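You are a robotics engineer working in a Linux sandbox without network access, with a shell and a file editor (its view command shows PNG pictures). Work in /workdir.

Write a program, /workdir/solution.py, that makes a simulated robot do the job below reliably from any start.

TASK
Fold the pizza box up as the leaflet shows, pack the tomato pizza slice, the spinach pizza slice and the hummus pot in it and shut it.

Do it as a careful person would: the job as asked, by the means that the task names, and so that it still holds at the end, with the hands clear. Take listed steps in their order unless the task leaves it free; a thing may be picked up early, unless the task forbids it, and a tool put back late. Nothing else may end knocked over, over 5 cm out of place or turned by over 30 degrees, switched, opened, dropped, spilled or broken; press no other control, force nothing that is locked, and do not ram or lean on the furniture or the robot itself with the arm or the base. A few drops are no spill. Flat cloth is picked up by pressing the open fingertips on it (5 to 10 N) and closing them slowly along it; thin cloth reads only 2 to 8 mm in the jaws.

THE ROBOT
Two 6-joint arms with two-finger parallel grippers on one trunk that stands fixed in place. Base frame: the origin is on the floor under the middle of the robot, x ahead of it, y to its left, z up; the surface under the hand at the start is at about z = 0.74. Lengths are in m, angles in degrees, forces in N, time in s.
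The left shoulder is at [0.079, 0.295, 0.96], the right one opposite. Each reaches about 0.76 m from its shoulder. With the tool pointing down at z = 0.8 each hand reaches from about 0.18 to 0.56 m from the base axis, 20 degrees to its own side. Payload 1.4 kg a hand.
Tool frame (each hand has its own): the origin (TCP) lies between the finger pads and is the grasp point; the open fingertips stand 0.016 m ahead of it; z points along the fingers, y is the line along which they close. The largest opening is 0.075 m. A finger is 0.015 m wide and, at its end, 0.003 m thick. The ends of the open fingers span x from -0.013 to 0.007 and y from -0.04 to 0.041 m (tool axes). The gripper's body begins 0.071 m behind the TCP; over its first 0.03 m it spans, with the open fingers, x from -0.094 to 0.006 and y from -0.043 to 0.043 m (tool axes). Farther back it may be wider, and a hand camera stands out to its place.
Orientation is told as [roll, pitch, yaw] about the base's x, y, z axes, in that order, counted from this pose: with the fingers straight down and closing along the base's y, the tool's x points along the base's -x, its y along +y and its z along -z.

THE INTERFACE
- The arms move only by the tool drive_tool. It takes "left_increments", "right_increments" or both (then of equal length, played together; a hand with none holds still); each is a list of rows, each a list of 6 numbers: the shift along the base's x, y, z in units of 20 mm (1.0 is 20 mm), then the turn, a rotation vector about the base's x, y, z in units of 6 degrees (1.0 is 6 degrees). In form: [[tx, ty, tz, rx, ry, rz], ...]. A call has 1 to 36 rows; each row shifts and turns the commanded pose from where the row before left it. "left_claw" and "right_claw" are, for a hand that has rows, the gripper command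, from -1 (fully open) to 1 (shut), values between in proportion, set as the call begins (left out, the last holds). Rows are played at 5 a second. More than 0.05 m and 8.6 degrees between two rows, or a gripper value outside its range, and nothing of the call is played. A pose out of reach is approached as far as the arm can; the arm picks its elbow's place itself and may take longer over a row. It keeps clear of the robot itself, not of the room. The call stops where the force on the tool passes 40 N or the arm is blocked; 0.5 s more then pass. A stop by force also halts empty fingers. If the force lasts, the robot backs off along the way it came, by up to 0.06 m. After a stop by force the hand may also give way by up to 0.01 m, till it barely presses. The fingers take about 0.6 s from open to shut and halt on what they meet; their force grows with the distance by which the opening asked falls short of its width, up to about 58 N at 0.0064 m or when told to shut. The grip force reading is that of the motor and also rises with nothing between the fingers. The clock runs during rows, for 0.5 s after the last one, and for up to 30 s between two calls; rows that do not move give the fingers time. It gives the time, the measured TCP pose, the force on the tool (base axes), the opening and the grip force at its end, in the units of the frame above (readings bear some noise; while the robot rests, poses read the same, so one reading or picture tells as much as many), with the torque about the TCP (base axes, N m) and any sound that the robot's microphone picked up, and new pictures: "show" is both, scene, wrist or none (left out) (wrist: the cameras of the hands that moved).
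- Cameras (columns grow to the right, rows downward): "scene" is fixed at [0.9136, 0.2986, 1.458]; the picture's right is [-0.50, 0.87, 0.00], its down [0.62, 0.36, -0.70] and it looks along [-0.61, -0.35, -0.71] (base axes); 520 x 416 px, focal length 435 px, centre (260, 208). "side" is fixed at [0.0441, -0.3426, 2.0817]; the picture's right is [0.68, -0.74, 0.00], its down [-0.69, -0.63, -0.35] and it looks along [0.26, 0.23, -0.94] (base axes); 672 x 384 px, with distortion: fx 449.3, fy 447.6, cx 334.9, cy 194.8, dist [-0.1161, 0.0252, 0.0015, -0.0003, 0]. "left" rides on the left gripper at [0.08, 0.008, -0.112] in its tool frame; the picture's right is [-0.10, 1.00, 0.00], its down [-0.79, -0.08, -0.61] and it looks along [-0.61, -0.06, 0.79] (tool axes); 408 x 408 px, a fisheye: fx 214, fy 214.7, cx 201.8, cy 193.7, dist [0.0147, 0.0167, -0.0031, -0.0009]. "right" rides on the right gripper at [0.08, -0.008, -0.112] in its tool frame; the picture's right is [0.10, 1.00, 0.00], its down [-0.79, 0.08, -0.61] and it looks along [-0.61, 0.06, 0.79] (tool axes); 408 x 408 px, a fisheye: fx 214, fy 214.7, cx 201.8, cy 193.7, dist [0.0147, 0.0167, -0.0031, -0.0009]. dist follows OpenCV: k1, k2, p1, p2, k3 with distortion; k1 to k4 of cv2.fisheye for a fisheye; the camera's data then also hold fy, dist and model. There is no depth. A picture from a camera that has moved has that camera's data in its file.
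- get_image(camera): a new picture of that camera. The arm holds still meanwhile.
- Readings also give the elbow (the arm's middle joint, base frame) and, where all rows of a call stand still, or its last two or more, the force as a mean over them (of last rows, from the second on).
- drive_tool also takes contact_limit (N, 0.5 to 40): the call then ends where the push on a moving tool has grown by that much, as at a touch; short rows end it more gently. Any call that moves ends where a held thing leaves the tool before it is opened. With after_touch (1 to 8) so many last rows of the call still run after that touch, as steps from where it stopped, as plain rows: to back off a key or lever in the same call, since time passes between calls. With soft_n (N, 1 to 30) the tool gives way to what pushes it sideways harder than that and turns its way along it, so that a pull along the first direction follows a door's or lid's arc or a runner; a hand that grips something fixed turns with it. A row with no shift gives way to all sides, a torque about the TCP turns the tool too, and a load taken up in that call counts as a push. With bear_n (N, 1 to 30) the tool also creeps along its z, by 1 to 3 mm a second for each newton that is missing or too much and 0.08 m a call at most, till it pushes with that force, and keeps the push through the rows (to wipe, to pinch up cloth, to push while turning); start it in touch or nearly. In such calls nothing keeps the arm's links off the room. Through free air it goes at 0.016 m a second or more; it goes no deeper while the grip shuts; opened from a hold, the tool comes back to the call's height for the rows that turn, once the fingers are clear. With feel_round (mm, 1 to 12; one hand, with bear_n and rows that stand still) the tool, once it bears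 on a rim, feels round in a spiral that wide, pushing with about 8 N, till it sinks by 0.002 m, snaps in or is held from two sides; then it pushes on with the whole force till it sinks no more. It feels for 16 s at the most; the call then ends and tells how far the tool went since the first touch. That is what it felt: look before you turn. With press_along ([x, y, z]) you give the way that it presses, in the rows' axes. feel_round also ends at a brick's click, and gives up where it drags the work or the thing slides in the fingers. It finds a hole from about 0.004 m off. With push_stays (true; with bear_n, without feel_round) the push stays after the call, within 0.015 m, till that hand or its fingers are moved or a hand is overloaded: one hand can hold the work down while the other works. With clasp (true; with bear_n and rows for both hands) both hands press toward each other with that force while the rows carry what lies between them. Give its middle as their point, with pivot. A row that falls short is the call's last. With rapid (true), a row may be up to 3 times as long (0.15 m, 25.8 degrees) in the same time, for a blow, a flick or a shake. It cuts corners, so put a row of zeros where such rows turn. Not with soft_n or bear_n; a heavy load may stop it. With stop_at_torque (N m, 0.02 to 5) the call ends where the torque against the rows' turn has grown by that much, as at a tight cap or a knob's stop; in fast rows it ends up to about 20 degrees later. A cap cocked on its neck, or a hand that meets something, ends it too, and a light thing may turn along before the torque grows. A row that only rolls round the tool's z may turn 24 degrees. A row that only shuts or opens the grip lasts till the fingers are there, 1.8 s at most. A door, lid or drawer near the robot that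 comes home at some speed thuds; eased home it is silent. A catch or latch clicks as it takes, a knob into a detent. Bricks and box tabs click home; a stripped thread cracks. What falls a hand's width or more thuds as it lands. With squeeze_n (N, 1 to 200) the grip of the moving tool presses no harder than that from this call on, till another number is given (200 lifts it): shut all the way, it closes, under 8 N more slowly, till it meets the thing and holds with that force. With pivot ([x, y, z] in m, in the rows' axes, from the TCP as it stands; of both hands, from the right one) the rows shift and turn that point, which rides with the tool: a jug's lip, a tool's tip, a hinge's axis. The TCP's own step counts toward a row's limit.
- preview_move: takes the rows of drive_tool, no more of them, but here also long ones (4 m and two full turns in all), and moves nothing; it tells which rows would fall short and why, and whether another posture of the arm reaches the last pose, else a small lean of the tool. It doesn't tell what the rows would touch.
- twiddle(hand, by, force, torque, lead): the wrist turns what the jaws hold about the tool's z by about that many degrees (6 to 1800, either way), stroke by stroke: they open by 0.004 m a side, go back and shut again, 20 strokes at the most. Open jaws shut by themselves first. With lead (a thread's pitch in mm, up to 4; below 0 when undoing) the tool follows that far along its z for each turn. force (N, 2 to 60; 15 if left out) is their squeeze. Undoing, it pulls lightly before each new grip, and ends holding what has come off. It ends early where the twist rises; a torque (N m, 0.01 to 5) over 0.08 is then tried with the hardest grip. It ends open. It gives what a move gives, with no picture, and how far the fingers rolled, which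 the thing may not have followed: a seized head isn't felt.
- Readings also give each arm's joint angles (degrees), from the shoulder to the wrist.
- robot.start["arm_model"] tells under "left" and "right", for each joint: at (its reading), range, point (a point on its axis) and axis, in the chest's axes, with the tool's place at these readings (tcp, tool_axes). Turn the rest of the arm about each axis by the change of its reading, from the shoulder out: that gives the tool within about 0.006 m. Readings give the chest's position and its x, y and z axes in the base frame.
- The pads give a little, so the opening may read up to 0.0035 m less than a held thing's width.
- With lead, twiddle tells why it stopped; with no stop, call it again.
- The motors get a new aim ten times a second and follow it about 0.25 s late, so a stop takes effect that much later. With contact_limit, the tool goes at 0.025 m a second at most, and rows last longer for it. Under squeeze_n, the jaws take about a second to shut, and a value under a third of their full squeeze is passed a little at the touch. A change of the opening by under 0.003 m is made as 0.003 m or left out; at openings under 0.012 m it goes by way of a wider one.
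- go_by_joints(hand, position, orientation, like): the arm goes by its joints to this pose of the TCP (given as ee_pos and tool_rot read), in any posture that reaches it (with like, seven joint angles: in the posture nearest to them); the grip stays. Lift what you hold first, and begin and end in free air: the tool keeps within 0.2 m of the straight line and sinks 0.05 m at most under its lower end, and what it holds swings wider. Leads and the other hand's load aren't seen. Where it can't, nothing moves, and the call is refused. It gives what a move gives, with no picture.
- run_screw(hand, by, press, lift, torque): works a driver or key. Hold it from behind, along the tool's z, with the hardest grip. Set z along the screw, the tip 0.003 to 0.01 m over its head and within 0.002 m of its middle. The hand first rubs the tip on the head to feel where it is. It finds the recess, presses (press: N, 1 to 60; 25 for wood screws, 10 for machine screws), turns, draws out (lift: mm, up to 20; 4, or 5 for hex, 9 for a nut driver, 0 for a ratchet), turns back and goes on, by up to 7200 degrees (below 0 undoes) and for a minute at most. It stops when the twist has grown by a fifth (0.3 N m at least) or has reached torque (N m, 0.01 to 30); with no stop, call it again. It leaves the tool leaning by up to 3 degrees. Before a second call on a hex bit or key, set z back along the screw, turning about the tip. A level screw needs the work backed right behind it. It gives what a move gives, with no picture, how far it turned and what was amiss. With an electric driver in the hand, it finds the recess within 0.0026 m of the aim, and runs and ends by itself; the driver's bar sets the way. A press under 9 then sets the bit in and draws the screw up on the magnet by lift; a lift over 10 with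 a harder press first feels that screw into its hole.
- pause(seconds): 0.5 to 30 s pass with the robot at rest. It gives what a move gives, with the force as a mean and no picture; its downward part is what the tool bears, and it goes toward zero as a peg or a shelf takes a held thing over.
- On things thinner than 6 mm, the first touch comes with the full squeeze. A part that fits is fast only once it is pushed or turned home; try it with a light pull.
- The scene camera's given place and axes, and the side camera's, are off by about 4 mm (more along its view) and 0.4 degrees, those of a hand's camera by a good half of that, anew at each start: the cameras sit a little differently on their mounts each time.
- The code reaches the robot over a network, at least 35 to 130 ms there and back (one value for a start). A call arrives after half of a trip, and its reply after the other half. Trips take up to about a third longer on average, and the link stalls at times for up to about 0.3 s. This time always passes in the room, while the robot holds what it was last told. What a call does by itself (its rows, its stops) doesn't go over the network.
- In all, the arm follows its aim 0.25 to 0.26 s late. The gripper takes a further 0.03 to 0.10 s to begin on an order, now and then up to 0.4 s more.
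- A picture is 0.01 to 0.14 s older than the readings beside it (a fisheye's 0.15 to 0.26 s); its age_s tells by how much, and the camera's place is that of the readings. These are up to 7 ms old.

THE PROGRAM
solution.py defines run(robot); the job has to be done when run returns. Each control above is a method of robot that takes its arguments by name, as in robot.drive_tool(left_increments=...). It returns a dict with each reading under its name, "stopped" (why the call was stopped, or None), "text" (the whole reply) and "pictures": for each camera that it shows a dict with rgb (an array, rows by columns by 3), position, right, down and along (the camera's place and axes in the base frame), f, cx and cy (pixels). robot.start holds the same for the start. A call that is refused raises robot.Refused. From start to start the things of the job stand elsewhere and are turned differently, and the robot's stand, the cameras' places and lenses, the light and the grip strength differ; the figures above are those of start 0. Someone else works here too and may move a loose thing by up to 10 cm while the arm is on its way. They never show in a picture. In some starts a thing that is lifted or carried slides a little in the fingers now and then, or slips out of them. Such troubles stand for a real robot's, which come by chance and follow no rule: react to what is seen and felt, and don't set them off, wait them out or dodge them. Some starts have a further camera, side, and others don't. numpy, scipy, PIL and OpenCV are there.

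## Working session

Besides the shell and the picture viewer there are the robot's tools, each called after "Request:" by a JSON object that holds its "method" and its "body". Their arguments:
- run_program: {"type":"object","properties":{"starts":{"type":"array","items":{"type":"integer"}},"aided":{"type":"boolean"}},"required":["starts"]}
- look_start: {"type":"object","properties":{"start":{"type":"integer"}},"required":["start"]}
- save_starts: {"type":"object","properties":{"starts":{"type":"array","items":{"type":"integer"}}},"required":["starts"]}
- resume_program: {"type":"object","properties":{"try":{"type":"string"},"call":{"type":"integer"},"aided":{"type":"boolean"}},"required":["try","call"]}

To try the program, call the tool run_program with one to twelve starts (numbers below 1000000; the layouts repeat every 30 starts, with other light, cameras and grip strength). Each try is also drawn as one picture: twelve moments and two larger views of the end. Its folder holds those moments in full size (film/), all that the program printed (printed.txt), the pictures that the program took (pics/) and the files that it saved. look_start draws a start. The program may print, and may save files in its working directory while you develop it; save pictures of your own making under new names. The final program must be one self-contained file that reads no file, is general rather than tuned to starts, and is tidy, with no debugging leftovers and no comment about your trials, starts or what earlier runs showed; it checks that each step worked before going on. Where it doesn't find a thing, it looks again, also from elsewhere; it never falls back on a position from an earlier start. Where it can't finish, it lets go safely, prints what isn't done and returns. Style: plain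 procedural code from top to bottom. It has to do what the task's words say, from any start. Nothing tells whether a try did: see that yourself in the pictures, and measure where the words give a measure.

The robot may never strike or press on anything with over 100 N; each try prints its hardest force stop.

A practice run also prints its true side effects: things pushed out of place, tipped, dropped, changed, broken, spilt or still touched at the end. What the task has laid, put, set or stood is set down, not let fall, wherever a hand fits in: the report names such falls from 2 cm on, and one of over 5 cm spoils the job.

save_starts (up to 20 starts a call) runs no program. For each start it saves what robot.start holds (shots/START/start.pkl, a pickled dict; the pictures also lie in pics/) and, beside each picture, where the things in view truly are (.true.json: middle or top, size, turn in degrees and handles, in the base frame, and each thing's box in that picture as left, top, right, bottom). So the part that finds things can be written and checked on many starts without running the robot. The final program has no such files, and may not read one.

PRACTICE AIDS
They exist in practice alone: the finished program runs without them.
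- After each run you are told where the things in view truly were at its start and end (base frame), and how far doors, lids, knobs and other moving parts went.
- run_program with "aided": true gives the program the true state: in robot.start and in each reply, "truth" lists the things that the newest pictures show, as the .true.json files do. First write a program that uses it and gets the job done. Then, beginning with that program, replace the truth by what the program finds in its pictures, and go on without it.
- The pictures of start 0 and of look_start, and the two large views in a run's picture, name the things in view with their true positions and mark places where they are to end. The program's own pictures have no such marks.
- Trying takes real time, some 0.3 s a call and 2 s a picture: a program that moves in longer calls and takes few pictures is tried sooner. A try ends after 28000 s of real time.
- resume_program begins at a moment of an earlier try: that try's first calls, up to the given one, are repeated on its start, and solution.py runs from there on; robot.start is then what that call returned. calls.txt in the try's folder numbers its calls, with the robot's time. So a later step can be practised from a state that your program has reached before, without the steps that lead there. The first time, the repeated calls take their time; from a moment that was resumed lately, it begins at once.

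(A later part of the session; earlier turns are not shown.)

View /workdir/tmp/a.png

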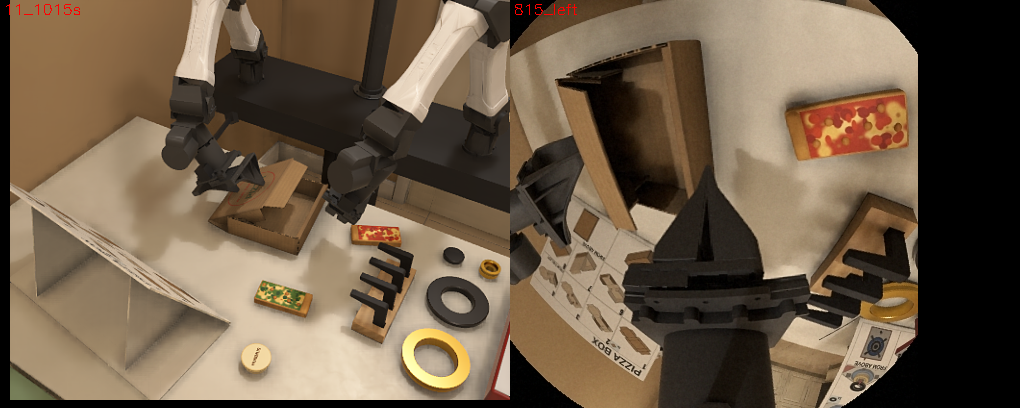

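```bash
cd /workdir && ls src tmp && wc -l src/*.py && cat src/a_geom.py src/c_arm.py
```

```text
src:
__pycache__
a_geom.py
b_track.py
c_arm.py
d_fold.py
dev.py

tmp:
__pycache__
a.png
all0.png
all1.png
all2.png
blk.py
calib.py
chain.py
coll.py
earchk.py
earchk2.py
earchk3.py
fits.pkl
flatfit.py
flexfit.py
frontchk.py
geo.py
lag.py
lag2.py
lag3.py
lag4.py
lay.py
maps.py
mont.py
ortho.py
p.sh
q.sh
reach.py
reach2.py
s0_left.png
s0_right.png
s0_scene.png
s0_side.png
shape.py
t.py
tips.py
wingchk.py
  144 src/a_geom.py
  147 src/b_track.py
  207 src/c_arm.py
  286 src/d_fold.py
   91 src/dev.py
  875 total
import numpy as np
import cv2
from scipy.spatial.transform import Rotation


# ---------------------------------------------------------------- poses

def unit(v):
    v = np.asarray(v, float)
    return v / np.linalg.norm(v)


def turn(vector_deg):
    return Rotation.from_rotvec(np.asarray(vector_deg, float), degrees=True).as_matrix()


def turn_vector(matrix):
    return Rotation.from_matrix(matrix).as_rotvec(degrees=True)


def pose(position=(0, 0, 0), matrix=None):
    T = np.eye(4)
    T[:3, 3] = position
    if matrix is not None:
        T[:3, :3] = matrix
    return T


def inverse(T):
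    return pose(-T[:3, :3].T @ T[:3, 3], T[:3, :3].T)


def apply(T, points):
    return np.asarray(points, float) @ T[:3, :3].T + T[:3, 3]


def about(point, vector_deg):
    """The motion that turns space about a line through a point."""
    R = turn(vector_deg)
    return pose(np.asarray(point, float) - R @ np.asarray(point, float), R)


def tool_matrix(roll, pitch, yaw):
    return Rotation.from_euler("xyz", [roll, pitch, yaw], degrees=True).as_matrix() @ np.diag([-1.0, 1.0, -1.0])


def read_pose(reply, hand):
    return pose(reply[hand + "_ee_pos"], tool_matrix(*reply[hand + "_tool_rot"]))


# ---------------------------------------------------------------- cameras

def camera_pose(picture):
    axes = np.stack([picture["right"], picture["down"], picture["along"]], 1)
    u, _, vt = np.linalg.svd(axes)
    return pose(picture["position"], u @ vt)


def project(picture, points):
    """Pixels of points that are given in the camera's own frame."""
    x, y, z = points[..., 0], points[..., 1], points[..., 2]
    if picture.get("model") == "fisheye":
        k = picture["dist"]
        r = np.hypot(x, y) + 1e-12
        angle = np.minimum(np.arctan2(r, z), 1.5)
        a2 = angle * angle
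        scale = angle * (1 + a2 * (k[0] + a2 * (k[1] + a2 * (k[2] + a2 * k[3])))) / r
        x, y = x * scale, y * scale
    else:
        z = np.maximum(z, 1e-3)
        x, y = np.clip(x / z, -1.5, 1.5), np.clip(y / z, -1.5, 1.5)
        if picture.get("dist") is not None:
            k1, k2, p1, p2, k3 = picture["dist"]
            r2 = x * x + y * y
            scale = 1 + r2 * (k1 + r2 * (k2 + r2 * k3))
            x, y = (x * scale + 2 * p1 * x * y + p2 * (r2 + 2 * x * x),
                    y * scale + p1 * (r2 + 2 * y * y) + 2 * p2 * x * y)
    return np.stack([picture["f"] * x + picture["cx"], picture.get("fy", picture["f"]) * y + picture["cy"]], -1)


def sample(image, pixels):
    flat = pixels.reshape(-1, pixels.shape[-2], 2).astype(np.float32)
    values = cv2.remap(image, flat[..., 0], flat[..., 1], cv2.INTER_LINEAR, borderMode=cv2.BORDER_CONSTANT)
    return values.reshape(pixels.shape[:-1] + image.shape[2:])


# ---------------------------------------------------------------- the blank
# Box frame, in m: origin on the table under the floor's middle, x to the far side wall, y to the front wall.

CARD = 0.0026
MID = CARD / 2


def mirrored(half):
    return half + [(-x, y) for x, y in reversed(half)]


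def blank_panels():
    """name: (parent, point on the crease, axis of the fold, outline), as the blank lies flat."""
    panels = {
        "floor": (None, (0, 0), (1, 0), mirrored([(91.5, -81.5), (91.5, 81.5)])),
        "front": ("floor", (0, 81.5), (1, 0), mirrored([(91.5, 81.5), (91.5, 130.6)])),
        "top": ("front", (0, 130.6), (1, 0), mirrored([(88.2, 130.6), (88.2, 137.4)])),
        "inner": ("top", (0, 137.4), (1, 0), mirrored([(88.2, 137.4), (86.2, 184.2), (67, 184.2), (65, 187),
                                                        (35, 187), (33, 184.2)])),
        "back": ("floor", (0, -81.5), (-1, 0), mirrored([(91.5, -130.8), (91.5, -81.5)])),
        "lid": ("back", (0, -130.8), (-1, 0), mirrored([(87, -284.2), (87, -130.8)])),
        "flap": ("lid", (0, -284.2), (-1, 0), mirrored([(70.5, -324.5), (82, -284.2)])),
    }
    for name, s in (("far", 1), ("near", -1)):
        def side(points):
            return [(s * x, y) for x, y in points][::s]
        panels[name + " side"] = ("floor", (s * 91.5, 0), (0, -s),
                                  side([(91.5, -78.3), (140.6, -78.3), (140.6, 78.3), (91.5, 78.3)]))
        panels[name + " front ear"] = (name + " side", (0, 78.3), (1, 0),
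                                       side([(94.5, 78.3), (138.8, 78.3), (138.8, 119), (128, 137.5), (94.5, 137.5)]))
        panels[name + " back ear"] = (name + " side", (0, -78.3), (-1, 0),
                                      side([(94.5, -133.5), (128, -133.5), (138.8, -115), (138.8, -78.3), (94.5, -78.3)]))
        panels[name + " wing"] = ("lid", (s * 87, 0), (0, -s),
                                  side([(87, -275.7), (127.6, -261), (127.6, -180), (116.3, -157.7), (104.3, -143.7), (87, -135)]))
    return {name: (parent, np.array([*point, 0]) / 1000 + [0, 0, MID], np.array([*axis, 0.0]), np.array(outline) / 1000)
            for name, (parent, point, axis, outline) in panels.items()}


PANELS = blank_panels()
HINGES = [name for name in PANELS if name != "floor"]


def panel_poses(angles):
    """For each panel, the motion that takes it from where it lies flat to where it stands at these fold angles."""
    poses = {"floor": np.eye(4)}
    for name in HINGES:
        parent, point, axis, _ = PANELS[name]
        poses[name] = poses[parent] @ about(point, axis * angles.get(name, 0.0))
    return poses


def inside(outline, points):
    """Which of the points lie within a polygon."""
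    a, b = outline, np.roll(outline, -1, 0)
    x, y = points[..., 0, None], points[..., 1, None]
    spans = (a[:, 1] > y) != (b[:, 1] > y)
    cross = a[:, 0] + (y - a[:, 1]) * (b[:, 0] - a[:, 0]) / (b[:, 1] - a[:, 1] + 1e-15)
    return (spans & (x < cross)).sum(-1) % 2 == 1
from a_geom import *


# ---------------------------------------------------------------- the arms

HANDS = ("left", "right")
JOINTS = [0, 1, 3, 4, 5, 6]
STIFFNESS = np.array([80.0, 80, 80, 10, 10, 10])      # N m per radian
FLEX = np.array([0.03, 0.035, 0.065, 0.065, 0.1, 0])     # the share of a joint's give that its reading misses
MOST_LEAD, MOST_GAP = 12.0, 0.11
TIP = 0.016                                            # the fingertips stand this far ahead of the TCP
WIDEST = 0.075

world = {}                                             # the robot, its last reply and all that is known of the scene


def start_arms(robot):
    reply = robot.start
    world.update(robot=robot, reply=reply)
    for hand in HANDS:
        model = reply["arm_model"][hand]
        chest = pose(reply["chest position"], np.array(reply["chest axes"]).T)
        u, _, vt = np.linalg.svd(chest[:3, :3] @ np.array(model["tool_axes"]).T)
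        world[hand] = {
            "points": apply(chest, np.array(model["point"])[JOINTS]),
            "axes": np.array([unit(chest[:3, :3] @ model["axis"][k]) for k in JOINTS]),
            "at": np.array(model["at"])[JOINTS], "range": np.array(model["range"])[JOINTS],
            "tool": pose(apply(chest, model["tcp"]), u @ vt),
            "command": read_pose(reply, hand),
            "offset": np.zeros(6),                     # true joint angles less those read
            "usual offset": np.zeros(6),
            "lag": np.array([[0.33, 1.05, 0.45, 0.55, 0.75, 0.45], [-0.37, -1.15, -0.9, -0.47, -0.8, -0.6]]),
            "push": np.zeros(6),
        }


def forward(hand, joints):
    """The tool's pose at these joint angles, and its Jacobian."""
    arm = world[hand]
    T, points, axes = np.eye(4), [], []
    for point, axis, angle in zip(arm["points"], arm["axes"], joints - arm["at"]):
        points.append(apply(T, point))
        axes.append(T[:3, :3] @ axis)
        R = cv2.Rodrigues(axis * np.radians(angle))[0]
        T = T @ pose(point - R @ point, R)
    T = T @ arm["tool"]
    return T, np.hstack([np.cross(axes, T[:3, 3] - points), axes]).T


def pose_error(goal, T):
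    return np.r_[goal[:3, 3] - T[:3, 3], cv2.Rodrigues(goal[:3, :3] @ T[:3, :3].T)[0].ravel()]


def solve(hand, goal, joints):
    """Joint angles for a tool pose, from a guess near by, and whether they meet it."""
    for _ in range(25):
        T, J = forward(hand, joints)
        error = pose_error(goal, T)
        if np.abs(error).max() < 2e-5:
            return joints, True
        step = np.degrees(np.linalg.solve(J.T @ J + 1e-6 * np.eye(6), J.T @ error))
        joints = joints + step / max(1.0, np.abs(step).max() / 25)
    return joints, False


def read_joints(hand):
    reply = world["reply"]
    return solve(hand, read_pose(reply, hand), np.array(reply[hand + "_joint angles"])[JOINTS])[0]


def give(hand, joints, push):
    """How far each joint's command has to lead for the tool to push with this force and torque."""
    J = forward(hand, joints)[1]
    lead = J.T @ push / STIFFNESS
    return np.degrees(lead) / max(1.0, np.degrees(np.abs(lead).max()) / MOST_LEAD, np.linalg.norm(J[:3] @ lead) / MOST_GAP)


def true_joints(hand):
    joints = read_joints(hand) + world[hand]["offset"]
    return joints - FLEX * give(hand, joints, world[hand]["push"])


def true_pose(hand):
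    return forward(hand, true_joints(hand))[0]


def tip_pose(point, matrix, finger=0, opening=0.0):
    """The tool's pose that has the fingertips (or one of them: -1 or 1 along the tool's y) at a point."""
    return pose(np.asarray(point, float) - matrix @ [0, finger * opening / 2, TIP], matrix)


def between(a, b, step, turn_step=4.0):
    """Poses from after a up to b, evenly spaced."""
    shift, spin = b[:3, 3] - a[:3, 3], turn_vector(b[:3, :3] @ a[:3, :3].T)
    count = int(max(1, np.ceil(np.linalg.norm(shift) / step), np.ceil(np.linalg.norm(spin) / turn_step)))
    return [pose(a[:3, 3] + shift * k / count, turn(spin * k / count) @ a[:3, :3]) for k in range(1, count + 1)]


def command_rows(hand, path, pushes):
    """Commands that make the soft, rubbing joints follow a path of true poses and push with the given forces."""
    arm = world[hand]
    joints = [true_joints(hand)]
    for goal in path:
        joints.append(solve(hand, goal, joints[-1])[0])
    joints = np.array(joints)
    loads = [(1 + FLEX) * give(hand, q, push) for q, push in zip(joints, [arm["push"]] + pushes)]
    steps = np.diff(joints, axis=0)
    middle, half = arm["lag"].mean(0), (arm["lag"][0] - arm["lag"][1]) / 2
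    commands, lead = [], np.zeros(6)
    for k, step in enumerate(steps):
        ahead = steps[k:k + 3].sum(0) if k + 1 < len(steps) else steps[max(0, k - 2):].sum(0)
        lead = np.where(np.abs(ahead) > 0.06, np.sign(ahead), lead * 0.7)
        if k == 0:
            commands.append(joints[0] + middle + half * lead * 0.8 + loads[0])
        commands.append(joints[k + 1] + middle + half * lead + loads[k + 1])
    return [forward(hand, q - arm["offset"])[0] for q in commands], joints


def play(commands, claws=None, **options):
    """Send lists of commanded poses, one for each hand that moves. Gives whether all was played as asked."""
    rows = {}
    for hand, poses in commands.items():
        rows[hand], last = [], world[hand]["command"]
        for goal in poses:
            for T in between(last, goal, 0.045, 8.0):
                error = pose_error(T, last)
                rows[hand].append(np.r_[error[:3] / 0.02, np.degrees(error[3:]) / 6].round(5).tolist())
                last = T
        world[hand]["command"] = last
    count = max(len(r) for r in rows.values())
    for first in range(0, count, 36):
        call = dict(options)
        if first + 36 < count:
            call.pop("show", None)
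        for hand, r in rows.items():
            call[hand + "_increments"] = (r + [[0.0] * 6] * (count - len(r)))[first:first + 36]
            if claws and hand in claws:
                call[hand + "_claw"] = float(1 - 2 * claws[hand] / WIDEST)
        reply = world["reply"] = world["robot"].drive_tool(**call)
        if reply["stopped"] or "out of reach" in reply["text"]:
            print("stopped:", reply["stopped"], [l for l in reply["text"].split("\n") if "reach" in l])
            if world.get("strict") and reply["stopped"]: raise SystemExit
            for hand in HANDS if reply["stopped"] else rows:
                world[hand].update(command=read_pose(reply, hand), push=np.zeros(6))
            return False
    return True


def follow(hand, path, push=None, push_at=(0, 0, TIP), opening=None, rest=1, learn=False, ramp=4, **options):
    """Take the tool along true poses, one a row, while its push on the work goes over to the given force."""
    arm = world[hand]
    forces = np.broadcast_to(np.zeros(3) if push is None else np.asarray(push, float), (len(path), 3))
    pushes = []
    for k, (T, force) in enumerate(zip(path, forces)):
        share = min(1, (k + 1) / min(len(path), ramp))
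        pushes.append(arm["push"] * (1 - share) + share * np.r_[force, np.cross(T[:3, :3] @ push_at, force)])
    commands, joints = command_rows(hand, path, list(pushes))
    arm["push"] = pushes[-1]
    done = play({hand: commands + commands[-1:] * rest}, None if opening is None else {hand: opening}, **options)
    if done and learn and len(joints) > 3:
        reached = read_joints(hand)
        lag = solve(hand, arm["command"], reached)[0] - reached
        last = joints[-1] - joints[-4]
        for j in np.where((np.abs(last) > 0.4) & (np.abs(last) < 5))[0]:
            way = int(last[j] < 0)
            arm["lag"][way, j] += 0.3 * np.clip(lag[j] - arm["lag"][way, j], -0.5, 0.5)
    return done


def eased(path):
    """The same path, with its last stretch taken more and more slowly."""
    if len(path) < 2:
        return path
    last = between(path[-2], path[-1], 1.0, 360)[-1]
    shift, spin = last[:3, 3] - path[-2][:3, 3], turn_vector(last[:3, :3] @ path[-2][:3, :3].T)
    return path[:-1] + [pose(last[:3, 3] - shift * f, turn(-spin * f) @ last[:3, :3]) for f in (0.45, 0.15, 0.0)]


def move(hand, *goals, step=0.02, turn_step=5.0, **options):
    path, last = [], true_pose(hand)
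    for goal in goals:
        path += between(last, goal, step, turn_step)
        last = goal
    return follow(hand, eased(path), learn=options.get("push") is None, **options)


def settle(hand, goal, within=0.0012, tries=4):
    """Nudge the tool till it is at its goal; a joint that has hardly any way to go is left where it is."""
    arm = world[hand]
    weight = np.array([1000, 1000, 700, 60, 60, 40.0])
    middle, half = arm["lag"].mean(0), (arm["lag"][0] - arm["lag"][1]) / 2
    for _ in range(tries):
        joints = read_joints(hand)
        T, J = forward(hand, joints + arm["offset"])
        error = pose_error(goal, T) * weight
        if np.linalg.norm(error[:3]) < within * 1000 and np.linalg.norm(error[3:]) < 1.5:
            break
        used = np.ones(6, bool)
        for _ in range(6):
            step = np.zeros(6)
            step[used] = np.degrees(np.linalg.lstsq(J[:, used] * weight[:, None], error, rcond=0.002)[0])
            size = np.where(used, np.abs(step), np.inf)
            if size.min() > 0.2 or used.sum() == 2:
                break
            used[size.argmin()] = False
        aims = [joints + middle + f * step + g * half * np.sign(step) for f, g in ((0, 0.6), (0.6, 0.9), (1, 0.95))]
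        play({hand: [forward(hand, q)[0] for q in aims]})
```

```bash
cd /workdir && cat src/d_fold.py
```

```text
from dev import *

CREASE = 0.0042 / 0.157        # N m for each degree of spring and metre of crease
LENGTH = {"far side": 157, "near side": 157, "far wing": 140, "near wing": 140, "flap": 164}

def crease_frame(name, along):
    parent, point, axis, _ = PANELS[name]
    out = np.cross([0, 0, 1.0], axis)
    T = pose(point + np.abs(axis) * along / 1000, np.stack([out, -axis, [0, 0, 1]], 1))
    return world["box"] @ panel_poses(world["angles"])[parent] @ T

def wrench(T, at_, force):
    return np.r_[force, np.cross(T[:3, :3] @ at_, force)]

def stiffness(hand, at_):
    T, J = forward(hand, read_joints(hand))
    Jp = J[:3] + np.cross(J[3:].T, T[:3, :3] @ at_).T
    return np.linalg.inv(Jp @ (Jp / STIFFNESS).T)

def first_lift(hand, name, along, yaw, top, L=49, inset=2, squeeze=17, press=24, step=6, slack=11):
    R0 = tool_matrix(0, 0, yaw); wide = (L * cosd(world['angles'][name]) + inset + slack) / 1000
    def frame():
        C = crease_frame(name, along)
        R = world["box"][:3, :3] @ R0
        return C, R, -np.sign(R[:, 1] @ C[:3, 0])
    def G(z, w=wide):
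        C, R, inner = frame()
        return tip_pose(apply(C, mm(-inset, 0, z + 1.3)), turn(2.3 * C[:3, 1]) @ R, inner, w)
    move(hand, G(70), G(25), opening=wide, squeeze_n=200); look(hand)
    move(hand, G(8), step=0.01); settle(hand, G(8)); move(hand, G(0), step=0.003, push=[0, 0, 0])
    follow(hand, [G(0)] * 3, push=[0, 0, -12])
    follow(hand, [G(0, wide - slack / 1000 * f) for f in (0, .25, .5, .75, 1, 1, 1)], push=[0, 0, -12], opening=0, squeeze_n=9)
    T = true_pose(hand)
    follow(hand, [T] * 4, push=[0, 0, -press]); follow(hand, [T] * 2, push=[0, 0, -press], opening=0, squeeze_n=squeeze); peek(hand, "gripped")
    C, R, inner = frame(); T0 = true_pose(hand)
    pivot = apply(T0, [0, inner * world["reply"][hand + "_opening"] / 2, TIP])
    for a in range(step, top + 1, step):
        w = world["reply"][hand + "_opening"]
        ok = follow(hand, [tip_pose(pivot, turn(-C[:3, 1] * (a - f * step)) @ T0[:3, :3], inner, w) for f in (.67, .33, 0)],
                    push=[0, 0, -press + max(0, a - 18) * 0.3], push_at=(0, inner * w / 2, TIP))
        if not ok or world["reply"][hand + "_opening"] < 0.02: break
    peek(hand, f"rolled {a}")
    T = true_pose(hand); w = world["reply"][hand + "_opening"]
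    follow(hand, [T] * 3 + [pose([0, 0, z]) @ T for z in (.002, .004, .006)], push=[0, 0, 0], opening=min(w + 0.008, WIDEST), squeeze_n=200)
    play({hand: [world[hand]["command"]] * 2}, {hand: WIDEST})
    move(hand, T @ pose([0, 0, -0.045]), G(70)); look(hand)

def hold(hand, u, v, R=None, press=25):
    s = 1 if hand == "right" else -1
    if R is None: R = RM(0, [35 * s, 0, 0])
    G = lambda z: tp((u, v, z + 2.6 + 2), R)
    move(hand, G(90), opening=0, squeeze_n=200); look(hand)
    move(hand, G(10)); settle(hand, G(10), within=0.002); move(hand, G(0), step=0.004, push=[0, 0, 0])
    follow(hand, [G(0)] * 4, push=[0, 0, -press / 2]); counter(hand, [0, 0, -press]); look(hand, tag="held")

def counter(hand, force):
    arm = world[hand]; T = true_pose(hand); force = world["box"][:3, :3] @ force
    push = wrench(T, [0, 0, TIP], force); joints = true_joints(hand)
    arm["push"] = push
    play({hand: [forward(hand, joints - arm["offset"] + arm["lag"].mean(0) + (1 + FLEX) * give(hand, joints, push))[0]]})

def unhold(hand, up=90):
    T = true_pose(hand)
    follow(hand, [T] * 4 + [pose([0, 0, z]) @ T for z in (.003, .008)], push=[0, 0, 0])
    move(hand, pose([0, 0, up / 1000]) @ T)

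def moment(a, s, length):
    return CREASE * length / 1000 * max(0, min(a - s, a - 0.66 * (a - 20)))

def bear(hand, poses, forces, at_, rows=4, gain=0.4, tag="", **options):
    extra = np.zeros(3)
    for k in range(0, len(poses), rows):
        if not follow(hand, poses[k:k + rows], push=[f + extra for f in forces[k:k + rows]], push_at=at_, **options): raise SystemExit
        T = true_pose(hand); e = apply(poses[k:k + rows][-1], at_) - apply(T, at_)
        d = np.clip(stiffness(hand, at_) @ e * gain, -1, 1); extra += d; world[hand]["push"] += wrench(T, at_, d)
        B = world["box"][:3, :3].T
        peek(hand, f"{tag} at {where(hand, at_ * 1000)} err {(B @ e * 1000).round(1)} F {(B @ world[hand]['push'][:3]).round(1)}")

def sweep(hand, name, along, R0, L, top, extra_moment=lambda a: 0, yields=0.88):
    def frame():
        C = crease_frame(name, along); R = turn(4 * C[:3, 1]) @ world["box"][:3, :3] @ R0
        return C, R, np.sign(R[:, 1] @ C[:3, 0])
    C, R, outer = frame()
    at_ = mm(7 if abs(R0[2, 0]) > 0.1 else 0, outer * 37.5, 16); bias = 0
    def G(r, z): return pose(apply(C, mm(r + bias, 0, z)) - R @ at_, R)
    def here(): return apply(inverse(C) @ true_pose(hand), at_)[[0, 2]] * 1000 - [bias, 0]
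    def go(spots, forces, **options):
        if not follow(hand, [G(*p) for p in spots], push=[C[:3, :3] @ [f[0], 0, f[1]] for f in forces], push_at=at_, **options): raise SystemExit
    def way(a): return np.array([cosd(a), sind(a)])
    s = world["angles"][name]; edge = L * way(s) + 1.3 * way(s - 90)
    z0 = max(0.0, edge[1] - 14); lap = edge[1] - z0
    move(hand, G(edge[0] + 9, 70), opening=WIDEST, squeeze_n=200); look(hand); C, R, outer = frame()
    move(hand, G(edge[0] + 9, z0 + 1), step=0.01); settle(hand, G(edge[0] + 9, z0), within=0.002)
    grip = min(3.8, 1.5 + 2.5 * cosd(s))
    go([(r, z0) for r in np.linspace(edge[0] + 9, edge[0], 4)] + [(edge[0], z0)] * 4, [(0, 0)] * 3 + [(-grip * f, 0) for f in (.3, .6, 1, 1, 1)], ramp=1)
    if s < 35: bias = float(np.clip(here()[0] - edge[0], -6, 3))
    peek(hand, f"{name} touched, bias {bias:.1f} at {here().round(1)} lap {lap:.1f}")
    def state():
        r, z = here()
        if r > 1.3: return np.degrees(np.arctan2(z + lap, r) + 1.3 / L), min(L - lap, max(z, L - lap - 6)) if r < 8 else L - lap
        return np.degrees(np.arctan2(z, r) + 1.3 / np.hypot(r, z)), np.hypot(r, z)
    def spot(a, c): return L * way(a) + 1.3 * way(a - 90) - [0, lap] if a < 90 else c * way(a) + 1.3 * way(a - 90)
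    def force(a, c, extra):
        M = yields * LENGTH[name] * np.clip((a - s + 4) / (21 + 0.56 * s), 0, 1) + extra_moment(a) * 1000
        if a < 90:
            F = max(M / L / max(sind(a), 0.85), grip * (a < 60)) + extra * sind(a)
            return np.array([-F, np.clip((M / L + extra - F * sind(a)) / max(cosd(a), 0.5), -0.3 * F, 0.3 * F)])
        return (M / c + extra) * way(a + 90) - way(a) * np.clip(1 + (c - L + 10) * 0.4, 0.5, 3)
    extra = 0
    for _ in range(40):
        a, c = state()
        if a > top - 2 or extra > 2.9: break
        step = min(11, max(4, (top - a) * 0.6))
        rows = [a + step * f for f in (.33, .67, 1)]
        go([spot(x, c) for x in rows], [force(x, c, extra) for x in rows], ramp=2)
        gone = state()[0] - a
        extra = np.clip(extra * 0.95 + (step * 0.8 - gone) * 0.06, -2, 3)
        if _ % 3 == 2: peek(hand, f"{state()[0]:.0f} at {here().round(1)} x {extra:.1f} F {np.linalg.norm(world[hand]['push'][:3]):.1f}")
    a, c = state(); back = np.linspace(a, max(0.64 * (a - 17) - 2, 60), 7)[1:]
    go([spot(x, c) for x in back], [force(x, c, 0) * k for x, k in zip(back, np.linspace(.6, 0, 6))], ramp=1)
    r, z = spot(back[-1], c); bias = 0
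    move(hand, G(r + 12, z + 6), G(r + 14, 90), step=0.01); look(hand, tag="swept")

def ear(hand, side, end, top=159, squeeze=16, start=0, z=31):
    su, sv = (1 if side == "far" else -1), (1 if end == "front" else -1)
    name = f"{side} {end} ear"; d = 44 if su > 0 else 33
    def G(a, z, out=0):
        way = 90 * sv + su * sv * a
        return tp((su * (91.5 + out) + d * cosd(way), sv * 78.3 + d * sind(way), z), RM(way - 180 * (su > 0)))
    lean = 36 * cosd(world["angles"][side + " side"]) + d * sind(start - world["angles"].get(name, 0))
    move(hand, G(start, 100, lean), opening=0.05, squeeze_n=200); move(hand, G(start, 68, lean)); look(hand)
    move(hand, G(start, z + 1, lean), step=0.01); settle(hand, G(start, z, lean), within=0.002); peek(hand, f"  down {where(hand)}")
    follow(hand, [G(start, z, lean * f) for f in (1, 1, 1, .7, .4, 0, 0)], opening=0, squeeze_n=squeeze); peek(hand, f"  pinched {where(hand)}")
    for a0, a1 in ((start, 55), (55, 110), (110, top)):
        follow(hand, [G(a, z) for a in np.linspace(a0, a1, 8)[1:]]); peek(hand, f"  twist {a1} {where(hand)}")
    follow(hand, [G(a, z) for a in np.linspace(top, 92, 10)[1:]]); peek(hand, f"  back {where(hand)}")
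    follow(hand, [G(92, z)] * 3, opening=0.02, squeeze_n=200)
    move(hand, G(92, 100)); look(hand, tag="ear")

def sounds(): return [l for l in world['reply']['text'].split('\n') if 'ound' in l or 'click' in l] or ''

def front(hand="left", u=-5, tilt=0, upto=99):
    B = world["box"][:3, :3]
    def G(v, z, lean, w): return tp((u, v, z), RM(0, [0, -tilt, 0], [-lean, 0, 0]), (0, -w / 2, 16))
    move(hand, G(196, 70, 30, 0), opening=0, squeeze_n=200); move(hand, G(196, 30, 30, 0)); look(hand)
    move(hand, G(196, 5, 30, 0), step=0.008); settle(hand, G(196, 3, 30, 0), within=0.002); peek(hand, f"down {where(hand)}")
    way = np.array([(196, 3, 30, 0, 0, 0), (183, 3, 30, 0, -1, 0), (179, 15, 30, 0, -1.5, 0), (174, 29, 30, 0, -2, 0), (168, 39.5, 30, 0, -2.3, 0), (152, 58.5, 30, 0, -2.5, 0), (130, 75, 30, 0, -2.3, -.4),
                    (105, 84, 30, 20, -2.1, -1), (77, 84, 32, 40, -2.1, -2), (59, 76, 34, 58, -2, -3.5), (49, 65, 35, 58, -1.8, -5), (44, 53, 35, 56, -1.5, -7), (43, 45, 28, 48, -2, -8),
                    (43, 37, 16, 45, -3, -8), (45, 31, 4, 42, -3, -7)])
    extra = np.zeros(3)
    for a, b in zip(way, way[1:upto]):
        for again in range(3):
            rows = [a + (b - a) * f for f in ((1, 1, 1) if again else (.25, .5, .75, 1))]
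            poses = [G(*r[:4]) for r in rows]; at_ = mm(0, -b[3] / 2, 16)
            follow(hand, poses, push=[B @ [0, *r[4:]] + extra for r in rows], push_at=at_, opening=b[3] / 1000)
            T = true_pose(hand); e = apply(poses[-1], at_) - apply(T, at_)
            d = np.clip(stiffness(hand, at_) @ e * 0.5, -1.5, 1.5); extra += d; world[hand]["push"] += wrench(T, at_, d)
            peek(hand, f"aim {b[:2]} at {where(hand, at_ * 1000)} F {(B.T @ world[hand]['push'][:3]).round(1)} {sounds()}")
            if e[2] > -0.005 or b[0] > 70 and b[1] > 20: break
    if upto < 99: return
    save('rolled')
    close_wall(hand, u)

def close_wall(hand, u):
    def G(v, z): return tp((u, v, z), RM(0))
    def st(tag): peek(hand, f"{tag} {where(hand)} {sounds()}")
    follow(hand, [G(66, 30)] * 3, push=world["box"][:3, :3] @ [0, -1, -3]); st("upright")
    play({hand: [world[hand]["command"]] * 8}, {hand: 0}, squeeze_n=14); st("closed")
    T = true_pose(hand); z = where(hand)[2]
    follow(hand, [G(77, z)] * 4); st("centred"); save('closed')
    for f in (8, 14, 20, 24, 27):
        follow(hand, [G(77, where(hand)[2])] * 4, push=[0, 0, -f]); st(f"press {f}")
        if where(hand)[2] < 8: break
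    T = true_pose(hand)
    follow(hand, [T] * 4); follow(hand, [T] * 4, opening=0.035, squeeze_n=200); st("opened")
    move(hand, pose([0, 0, 0.08]) @ T); look(hand)

def rehold(hand, press=22):
    if abs(world[hand]["push"][2]) < 5:
        T = true_pose(hand); follow(hand, [T] * 4, push=[0, 0, -press])

def ways(hand, way, u=-5, tilt=0, tol=5):
    B = world["box"][:3, :3]; way = np.array(way, float)
    def G(v, z, lean, w): return tp((u, v, z), RM(0, [0, -tilt, 0], [-lean, 0, 0]), (0, -w / 2, 16))
    extra = np.zeros(3)
    for a, b in zip(way, way[1:]):
        for again in range(3):
            rows = [a + (b - a) * f for f in ((1, 1, 1) if again else (.25, .5, .75, 1))]
            poses = [G(*r[:4]) for r in rows]; at_ = mm(0, -b[3] / 2, 16)
            ok = follow(hand, poses, push=[B @ [0, *r[4:]] + extra for r in rows], push_at=at_, opening=b[3] / 1000)
            T = true_pose(hand); e = apply(poses[-1], at_) - apply(T, at_)
            d = np.clip(stiffness(hand, at_) @ e * 0.5, -1.5, 1.5); extra += d
            peek(hand, f"aim {b[:2]} at {where(hand, at_ * 1000)} F {(B.T @ world[hand]['push'][:3]).round(1)} {sounds()}")
            if ok: world[hand]["push"] += wrench(T, at_, d)
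            else: rehold("right")
            if e[2] > -tol / 1000: break
        if e[2] < -0.012: print('stuck'); return
def FG(v, z, lean, w, u=-5): return tp((u, v, z), RM(0, [-lean, 0, 0]), (0, -w / 2, 16))

def arc(f): return np.array([81.5 + 49.1 * cosd(f), 1.3 + 49.1 * sind(f)])
def prebend(hand="left", u=-5, to=98, deep=0):
    a = world["angles"]; f0 = a["front"]; al0 = f0 + a["top"] + a["inner"]; B = world["box"][:3, :3]
    def G(f, al, back=0): return tp((u, *(arc(f) + back * np.array([cosd(al), sind(al)]))), RM(0, [al - 90, 0, 0]))
    def st(tag): peek(hand, f"{tag} {where(hand)} {sounds()}")
    move(hand, G(f0, al0, 75), opening=0.036, squeeze_n=200); look(hand)
    move(hand, G(f0, al0, -deep), step=0.01); settle(hand, G(f0, al0, -deep)); st(f"in {arc(f0).round(1)}")
    follow(hand, [G(f0, al0, -deep)] * 5, opening=0); st("clamped")
    fs, als = np.linspace(f0, 3, 13)[1:], np.linspace(al0, to + 3, 13)[1:]
    bear(hand, [G(f, al, -deep) for f, al in zip(fs, als)], [B @ [0, sind(f), -cosd(f)] * min(6, 2 + (f0 - f) * 0.2) for f in fs], mm(0, 0, 16), tag="bend")
    fs, als = np.linspace(3, 40, 9)[1:], np.linspace(to + 3, 95, 9)[1:]
    bear(hand, [G(f, al, -deep) for f, al in zip(fs, als)], [B @ [0, sind(f), -cosd(f)] * (4 - f * 0.14) for f in fs], mm(0, 0, 16), tag="back")
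    follow(hand, [G(40, 95)] * 3, opening=0.036); st("open")
    move(hand, G(40, 95, 75)); look(hand, tag="prebent")

def on_inner(f, t, i, c, off=1.3):
    al = f + t + i
    return arc(f) + 6.8 * np.array([cosd(f + t), sind(f + t)]) + c * np.array([cosd(al), sind(al)]) + off * np.array([sind(al), -cosd(al)])
def roll(hand="left", u=-5):
    f0 = world["angles"]["front"]; B = world["box"][:3, :3]
    def G(v, z, lean, w): return tp((u, v, z), RM(0, [-lean, 0, 0]), (0, w / 2, 16))
    def st(tag): peek(hand, f"{tag} {where(hand, (0, world['reply'][hand + '_opening'] * 500, 16))} {sounds()}")
    def tip(f): return np.array([81.5, 1.3]) + 41 * np.array([cosd(f), sind(f)]) + (1.3 + 8 * sind(max(0, 50 - f))) * np.array([sind(f), -cosd(f)])
    def go(rows, forces):
        for again in range(3):
            ok = follow(hand, [G(*r) for r in rows], push=[B @ [0, *f] for f in forces], push_at=mm(0, rows[-1][3] / 2, 16), opening=rows[-1][3] / 1000)
            if ok: break
            rehold("right"); rows, forces = rows[-1:] * 3, forces[-1:] * 3
        st(f"aim {np.round(rows[-1])}")
    s = tip(f0) + [10, -2]
    move(hand, G(s[0] + 45, s[1] + 60, 40, 75), opening=0.075, squeeze_n=200); move(hand, G(*s, 40, 75), step=0.01); st("beside")
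    for fs in np.linspace(f0, 91, 16).reshape(4, 4):
        go([(*tip(f), 40, 75) for f in fs], [np.array([-sind(f), cosd(f)]) * np.interp(f, [f0, 80, 91], [1, 4, 5]) for f in fs])
    way = np.array([(82.8, 42, 40, 75, -5, 0), (82.8, 42, 40, 50, -5, -.5), (82.8, 41, 20, 44, -5, -3), (82.8, 40, 2, 41, -4.5, -5), (82.8, 30, 0, 36, -3, -9), (82.8, 22, 0, 29, -2, -9), (82.8, 17, 0, 22, -1, -9)])
    for a, b in zip(way, way[1:]):
        rows = [a + (b - a) * f for f in (.2, .4, .6, .8, 1)]
        go([r[:4] for r in rows], [r[4:] for r in rows])
    save('straddled')
    T = tp((u, 78, where(hand)[2]), RM(0))
    follow(hand, [T] * 8, opening=0, squeeze_n=14, push=[0, 0, -3]); st("closed")
    follow(hand, [tp((u, 78, where(hand)[2]), RM(0))] * 5, opening=0, squeeze_n=25, push=[0, 0, -10]); st("pressed")
    T = true_pose(hand)
    follow(hand, [T] * 4); follow(hand, [T] * 4, opening=0.035, squeeze_n=200); st("opened")
    move(hand, pose([0, 0, 0.08]) @ T); look(hand, tag="rolled")

def drag(hand, shift, spin=0):
    G = lambda z: tp((0, 78, z), RM(0))
    move(hand, G(90), opening=0.04, squeeze_n=200); look(hand)
    move(hand, G(30), step=0.01); settle(hand, G(30), within=0.002)
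    follow(hand, [G(30)] * 5, opening=0, squeeze_n=40); peek(hand, f"pinched {where(hand)}")
    T = true_pose(hand); M = pose(world["box"][:3, :3] @ mm(*shift, 0)) @ about(world["box"][:3, 3], [0, 0, spin])
    move(hand, M @ T, step=0.008); settle(hand, M @ T, within=0.002); world["box"] = M @ world["box"]; peek(hand, f"dragged {where(hand)}")
    follow(hand, [M @ T] * 3, opening=0.04, squeeze_n=200); move(hand, G(100)); look(hand, tag="dragged")

def RT(v, z, lean, w=0, tilt=0, u=0): return tp((u, v, z), RM(0, [0, -tilt, 0], [lean, 0, 0]), (0, w / 2 + 2, 16))
def raise_lid(hand="right"):
    def G(t, r): return RT(-81.5 - r * cosd(t), 1.3 + r * sind(t), np.interp(t, [20, 55], [28, 45]), tilt=np.interp(r, [100, 200], [0, 8]))
    move(hand, G(16, 262), opening=0, squeeze_n=200); move(hand, G(11, 250)); look(hand)
    move(hand, G(0.9, 234), step=0.01); settle(hand, G(0.7, 234), within=0.002)
    follow(hand, [G(0.7, r) for r in np.linspace(234, 211, 6)[1:]], push=world['box'][:3, :3] @ [0, 1.5, 0]); peek(hand, f"under {where(hand)}")
    way = np.array([(0.7, 211, .5), (15, 208, 1), (30, 201, 1), (45, 185, 1), (58, 150, 1.2), (70, 110, 1.6), (82, 75, 2.4), (94, 62, 3.2), (99, 62, 4)])
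    for a, b in zip(way, way[1:]):
        rows = [a + (b - a) * f for f in np.linspace(0, 1, 7)[1:]]
        follow(hand, [G(*r[:2]) for r in rows], push=[world["box"][:3, :3] @ [0, sind(r[0]), cosd(r[0])] * r[2] for r in rows]); peek(hand, f"{b[:2]} {where(hand)}")
    follow(hand, [G(t, r) for t, r in np.linspace((92, 62), (48, 80), 10)], ramp=8); peek(hand, f"back {where(hand)}")
    move(hand, G(42, 130)); look(hand, tag="raised")

def both(paths, pushes, **options):
    commands = {}
    for hand, path in paths.items():
        wrenches = [wrench(T, [0, 0, TIP], world["box"][:3, :3] @ f) for T, f in zip(path, pushes[hand])]
        commands[hand] = command_rows(hand, path, wrenches)[0]; commands[hand] += commands[hand][-1:]; world[hand]["push"] = wrenches[-1]
    return play(commands, **options)

def shut_lid():
    B = world["box"][:3, :3]
    def LT(v, z, lean): return tp((0, v, z), RM(0, [-lean, 0, 0]), (0, -2, 16))
    move("left", LT(110, 110, 33), opening=0, squeeze_n=200); move("left", LT(85, 75, 33)); look("left")
    move("left", LT(77.5, 61, 33), step=0.008); settle("left", LT(77.5, 60, 33)); move("left", LT(77.5, 53, 33), step=0.003, push=[0, 0, 0])
    follow("left", [LT(77.5, 54, 33)] * 4, push=B @ [0, -2, -12]); peek("left", f"holding {where('left')}")
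    way = np.array([(-165, 105, 48, 0, 0), (-135, 102, 48, .5, .2), (-105, 112, 48, 1.3, .3), (-72, 117, 47, 2, 0), (-48, 109, 44, 2, -1), (-28, 91, 38, 1.4, -2), (-19.5, 75.5, 33, 1, -2.3)])
    move("right", RT(-190, 100, 48, 75), opening=WIDEST); move("right", RT(*way[0, :3], 75)); look("right")
    for k, (a, b) in enumerate(zip(way, way[1:])):
        if k == 5: follow("left", [true_pose("left")] * 3); move("left", LT(90, 62, 33), LT(135, 80, 25), step=0.01)
        rows = [a + (b - a) * f for f in np.linspace(0, 1, 6)[1:]]
        follow("right", [RT(*r[:3], 75) for r in rows], push=[B @ [0, *r[3:]] for r in rows], push_at=mm(0, 37.5, 16)); peek("right", f"{b[:2]} {where('right', (0, 39.5, 16))} {where('right', (0, -37.5, 16))}")
    look("left", tag="lowered"); save("lowered")
```

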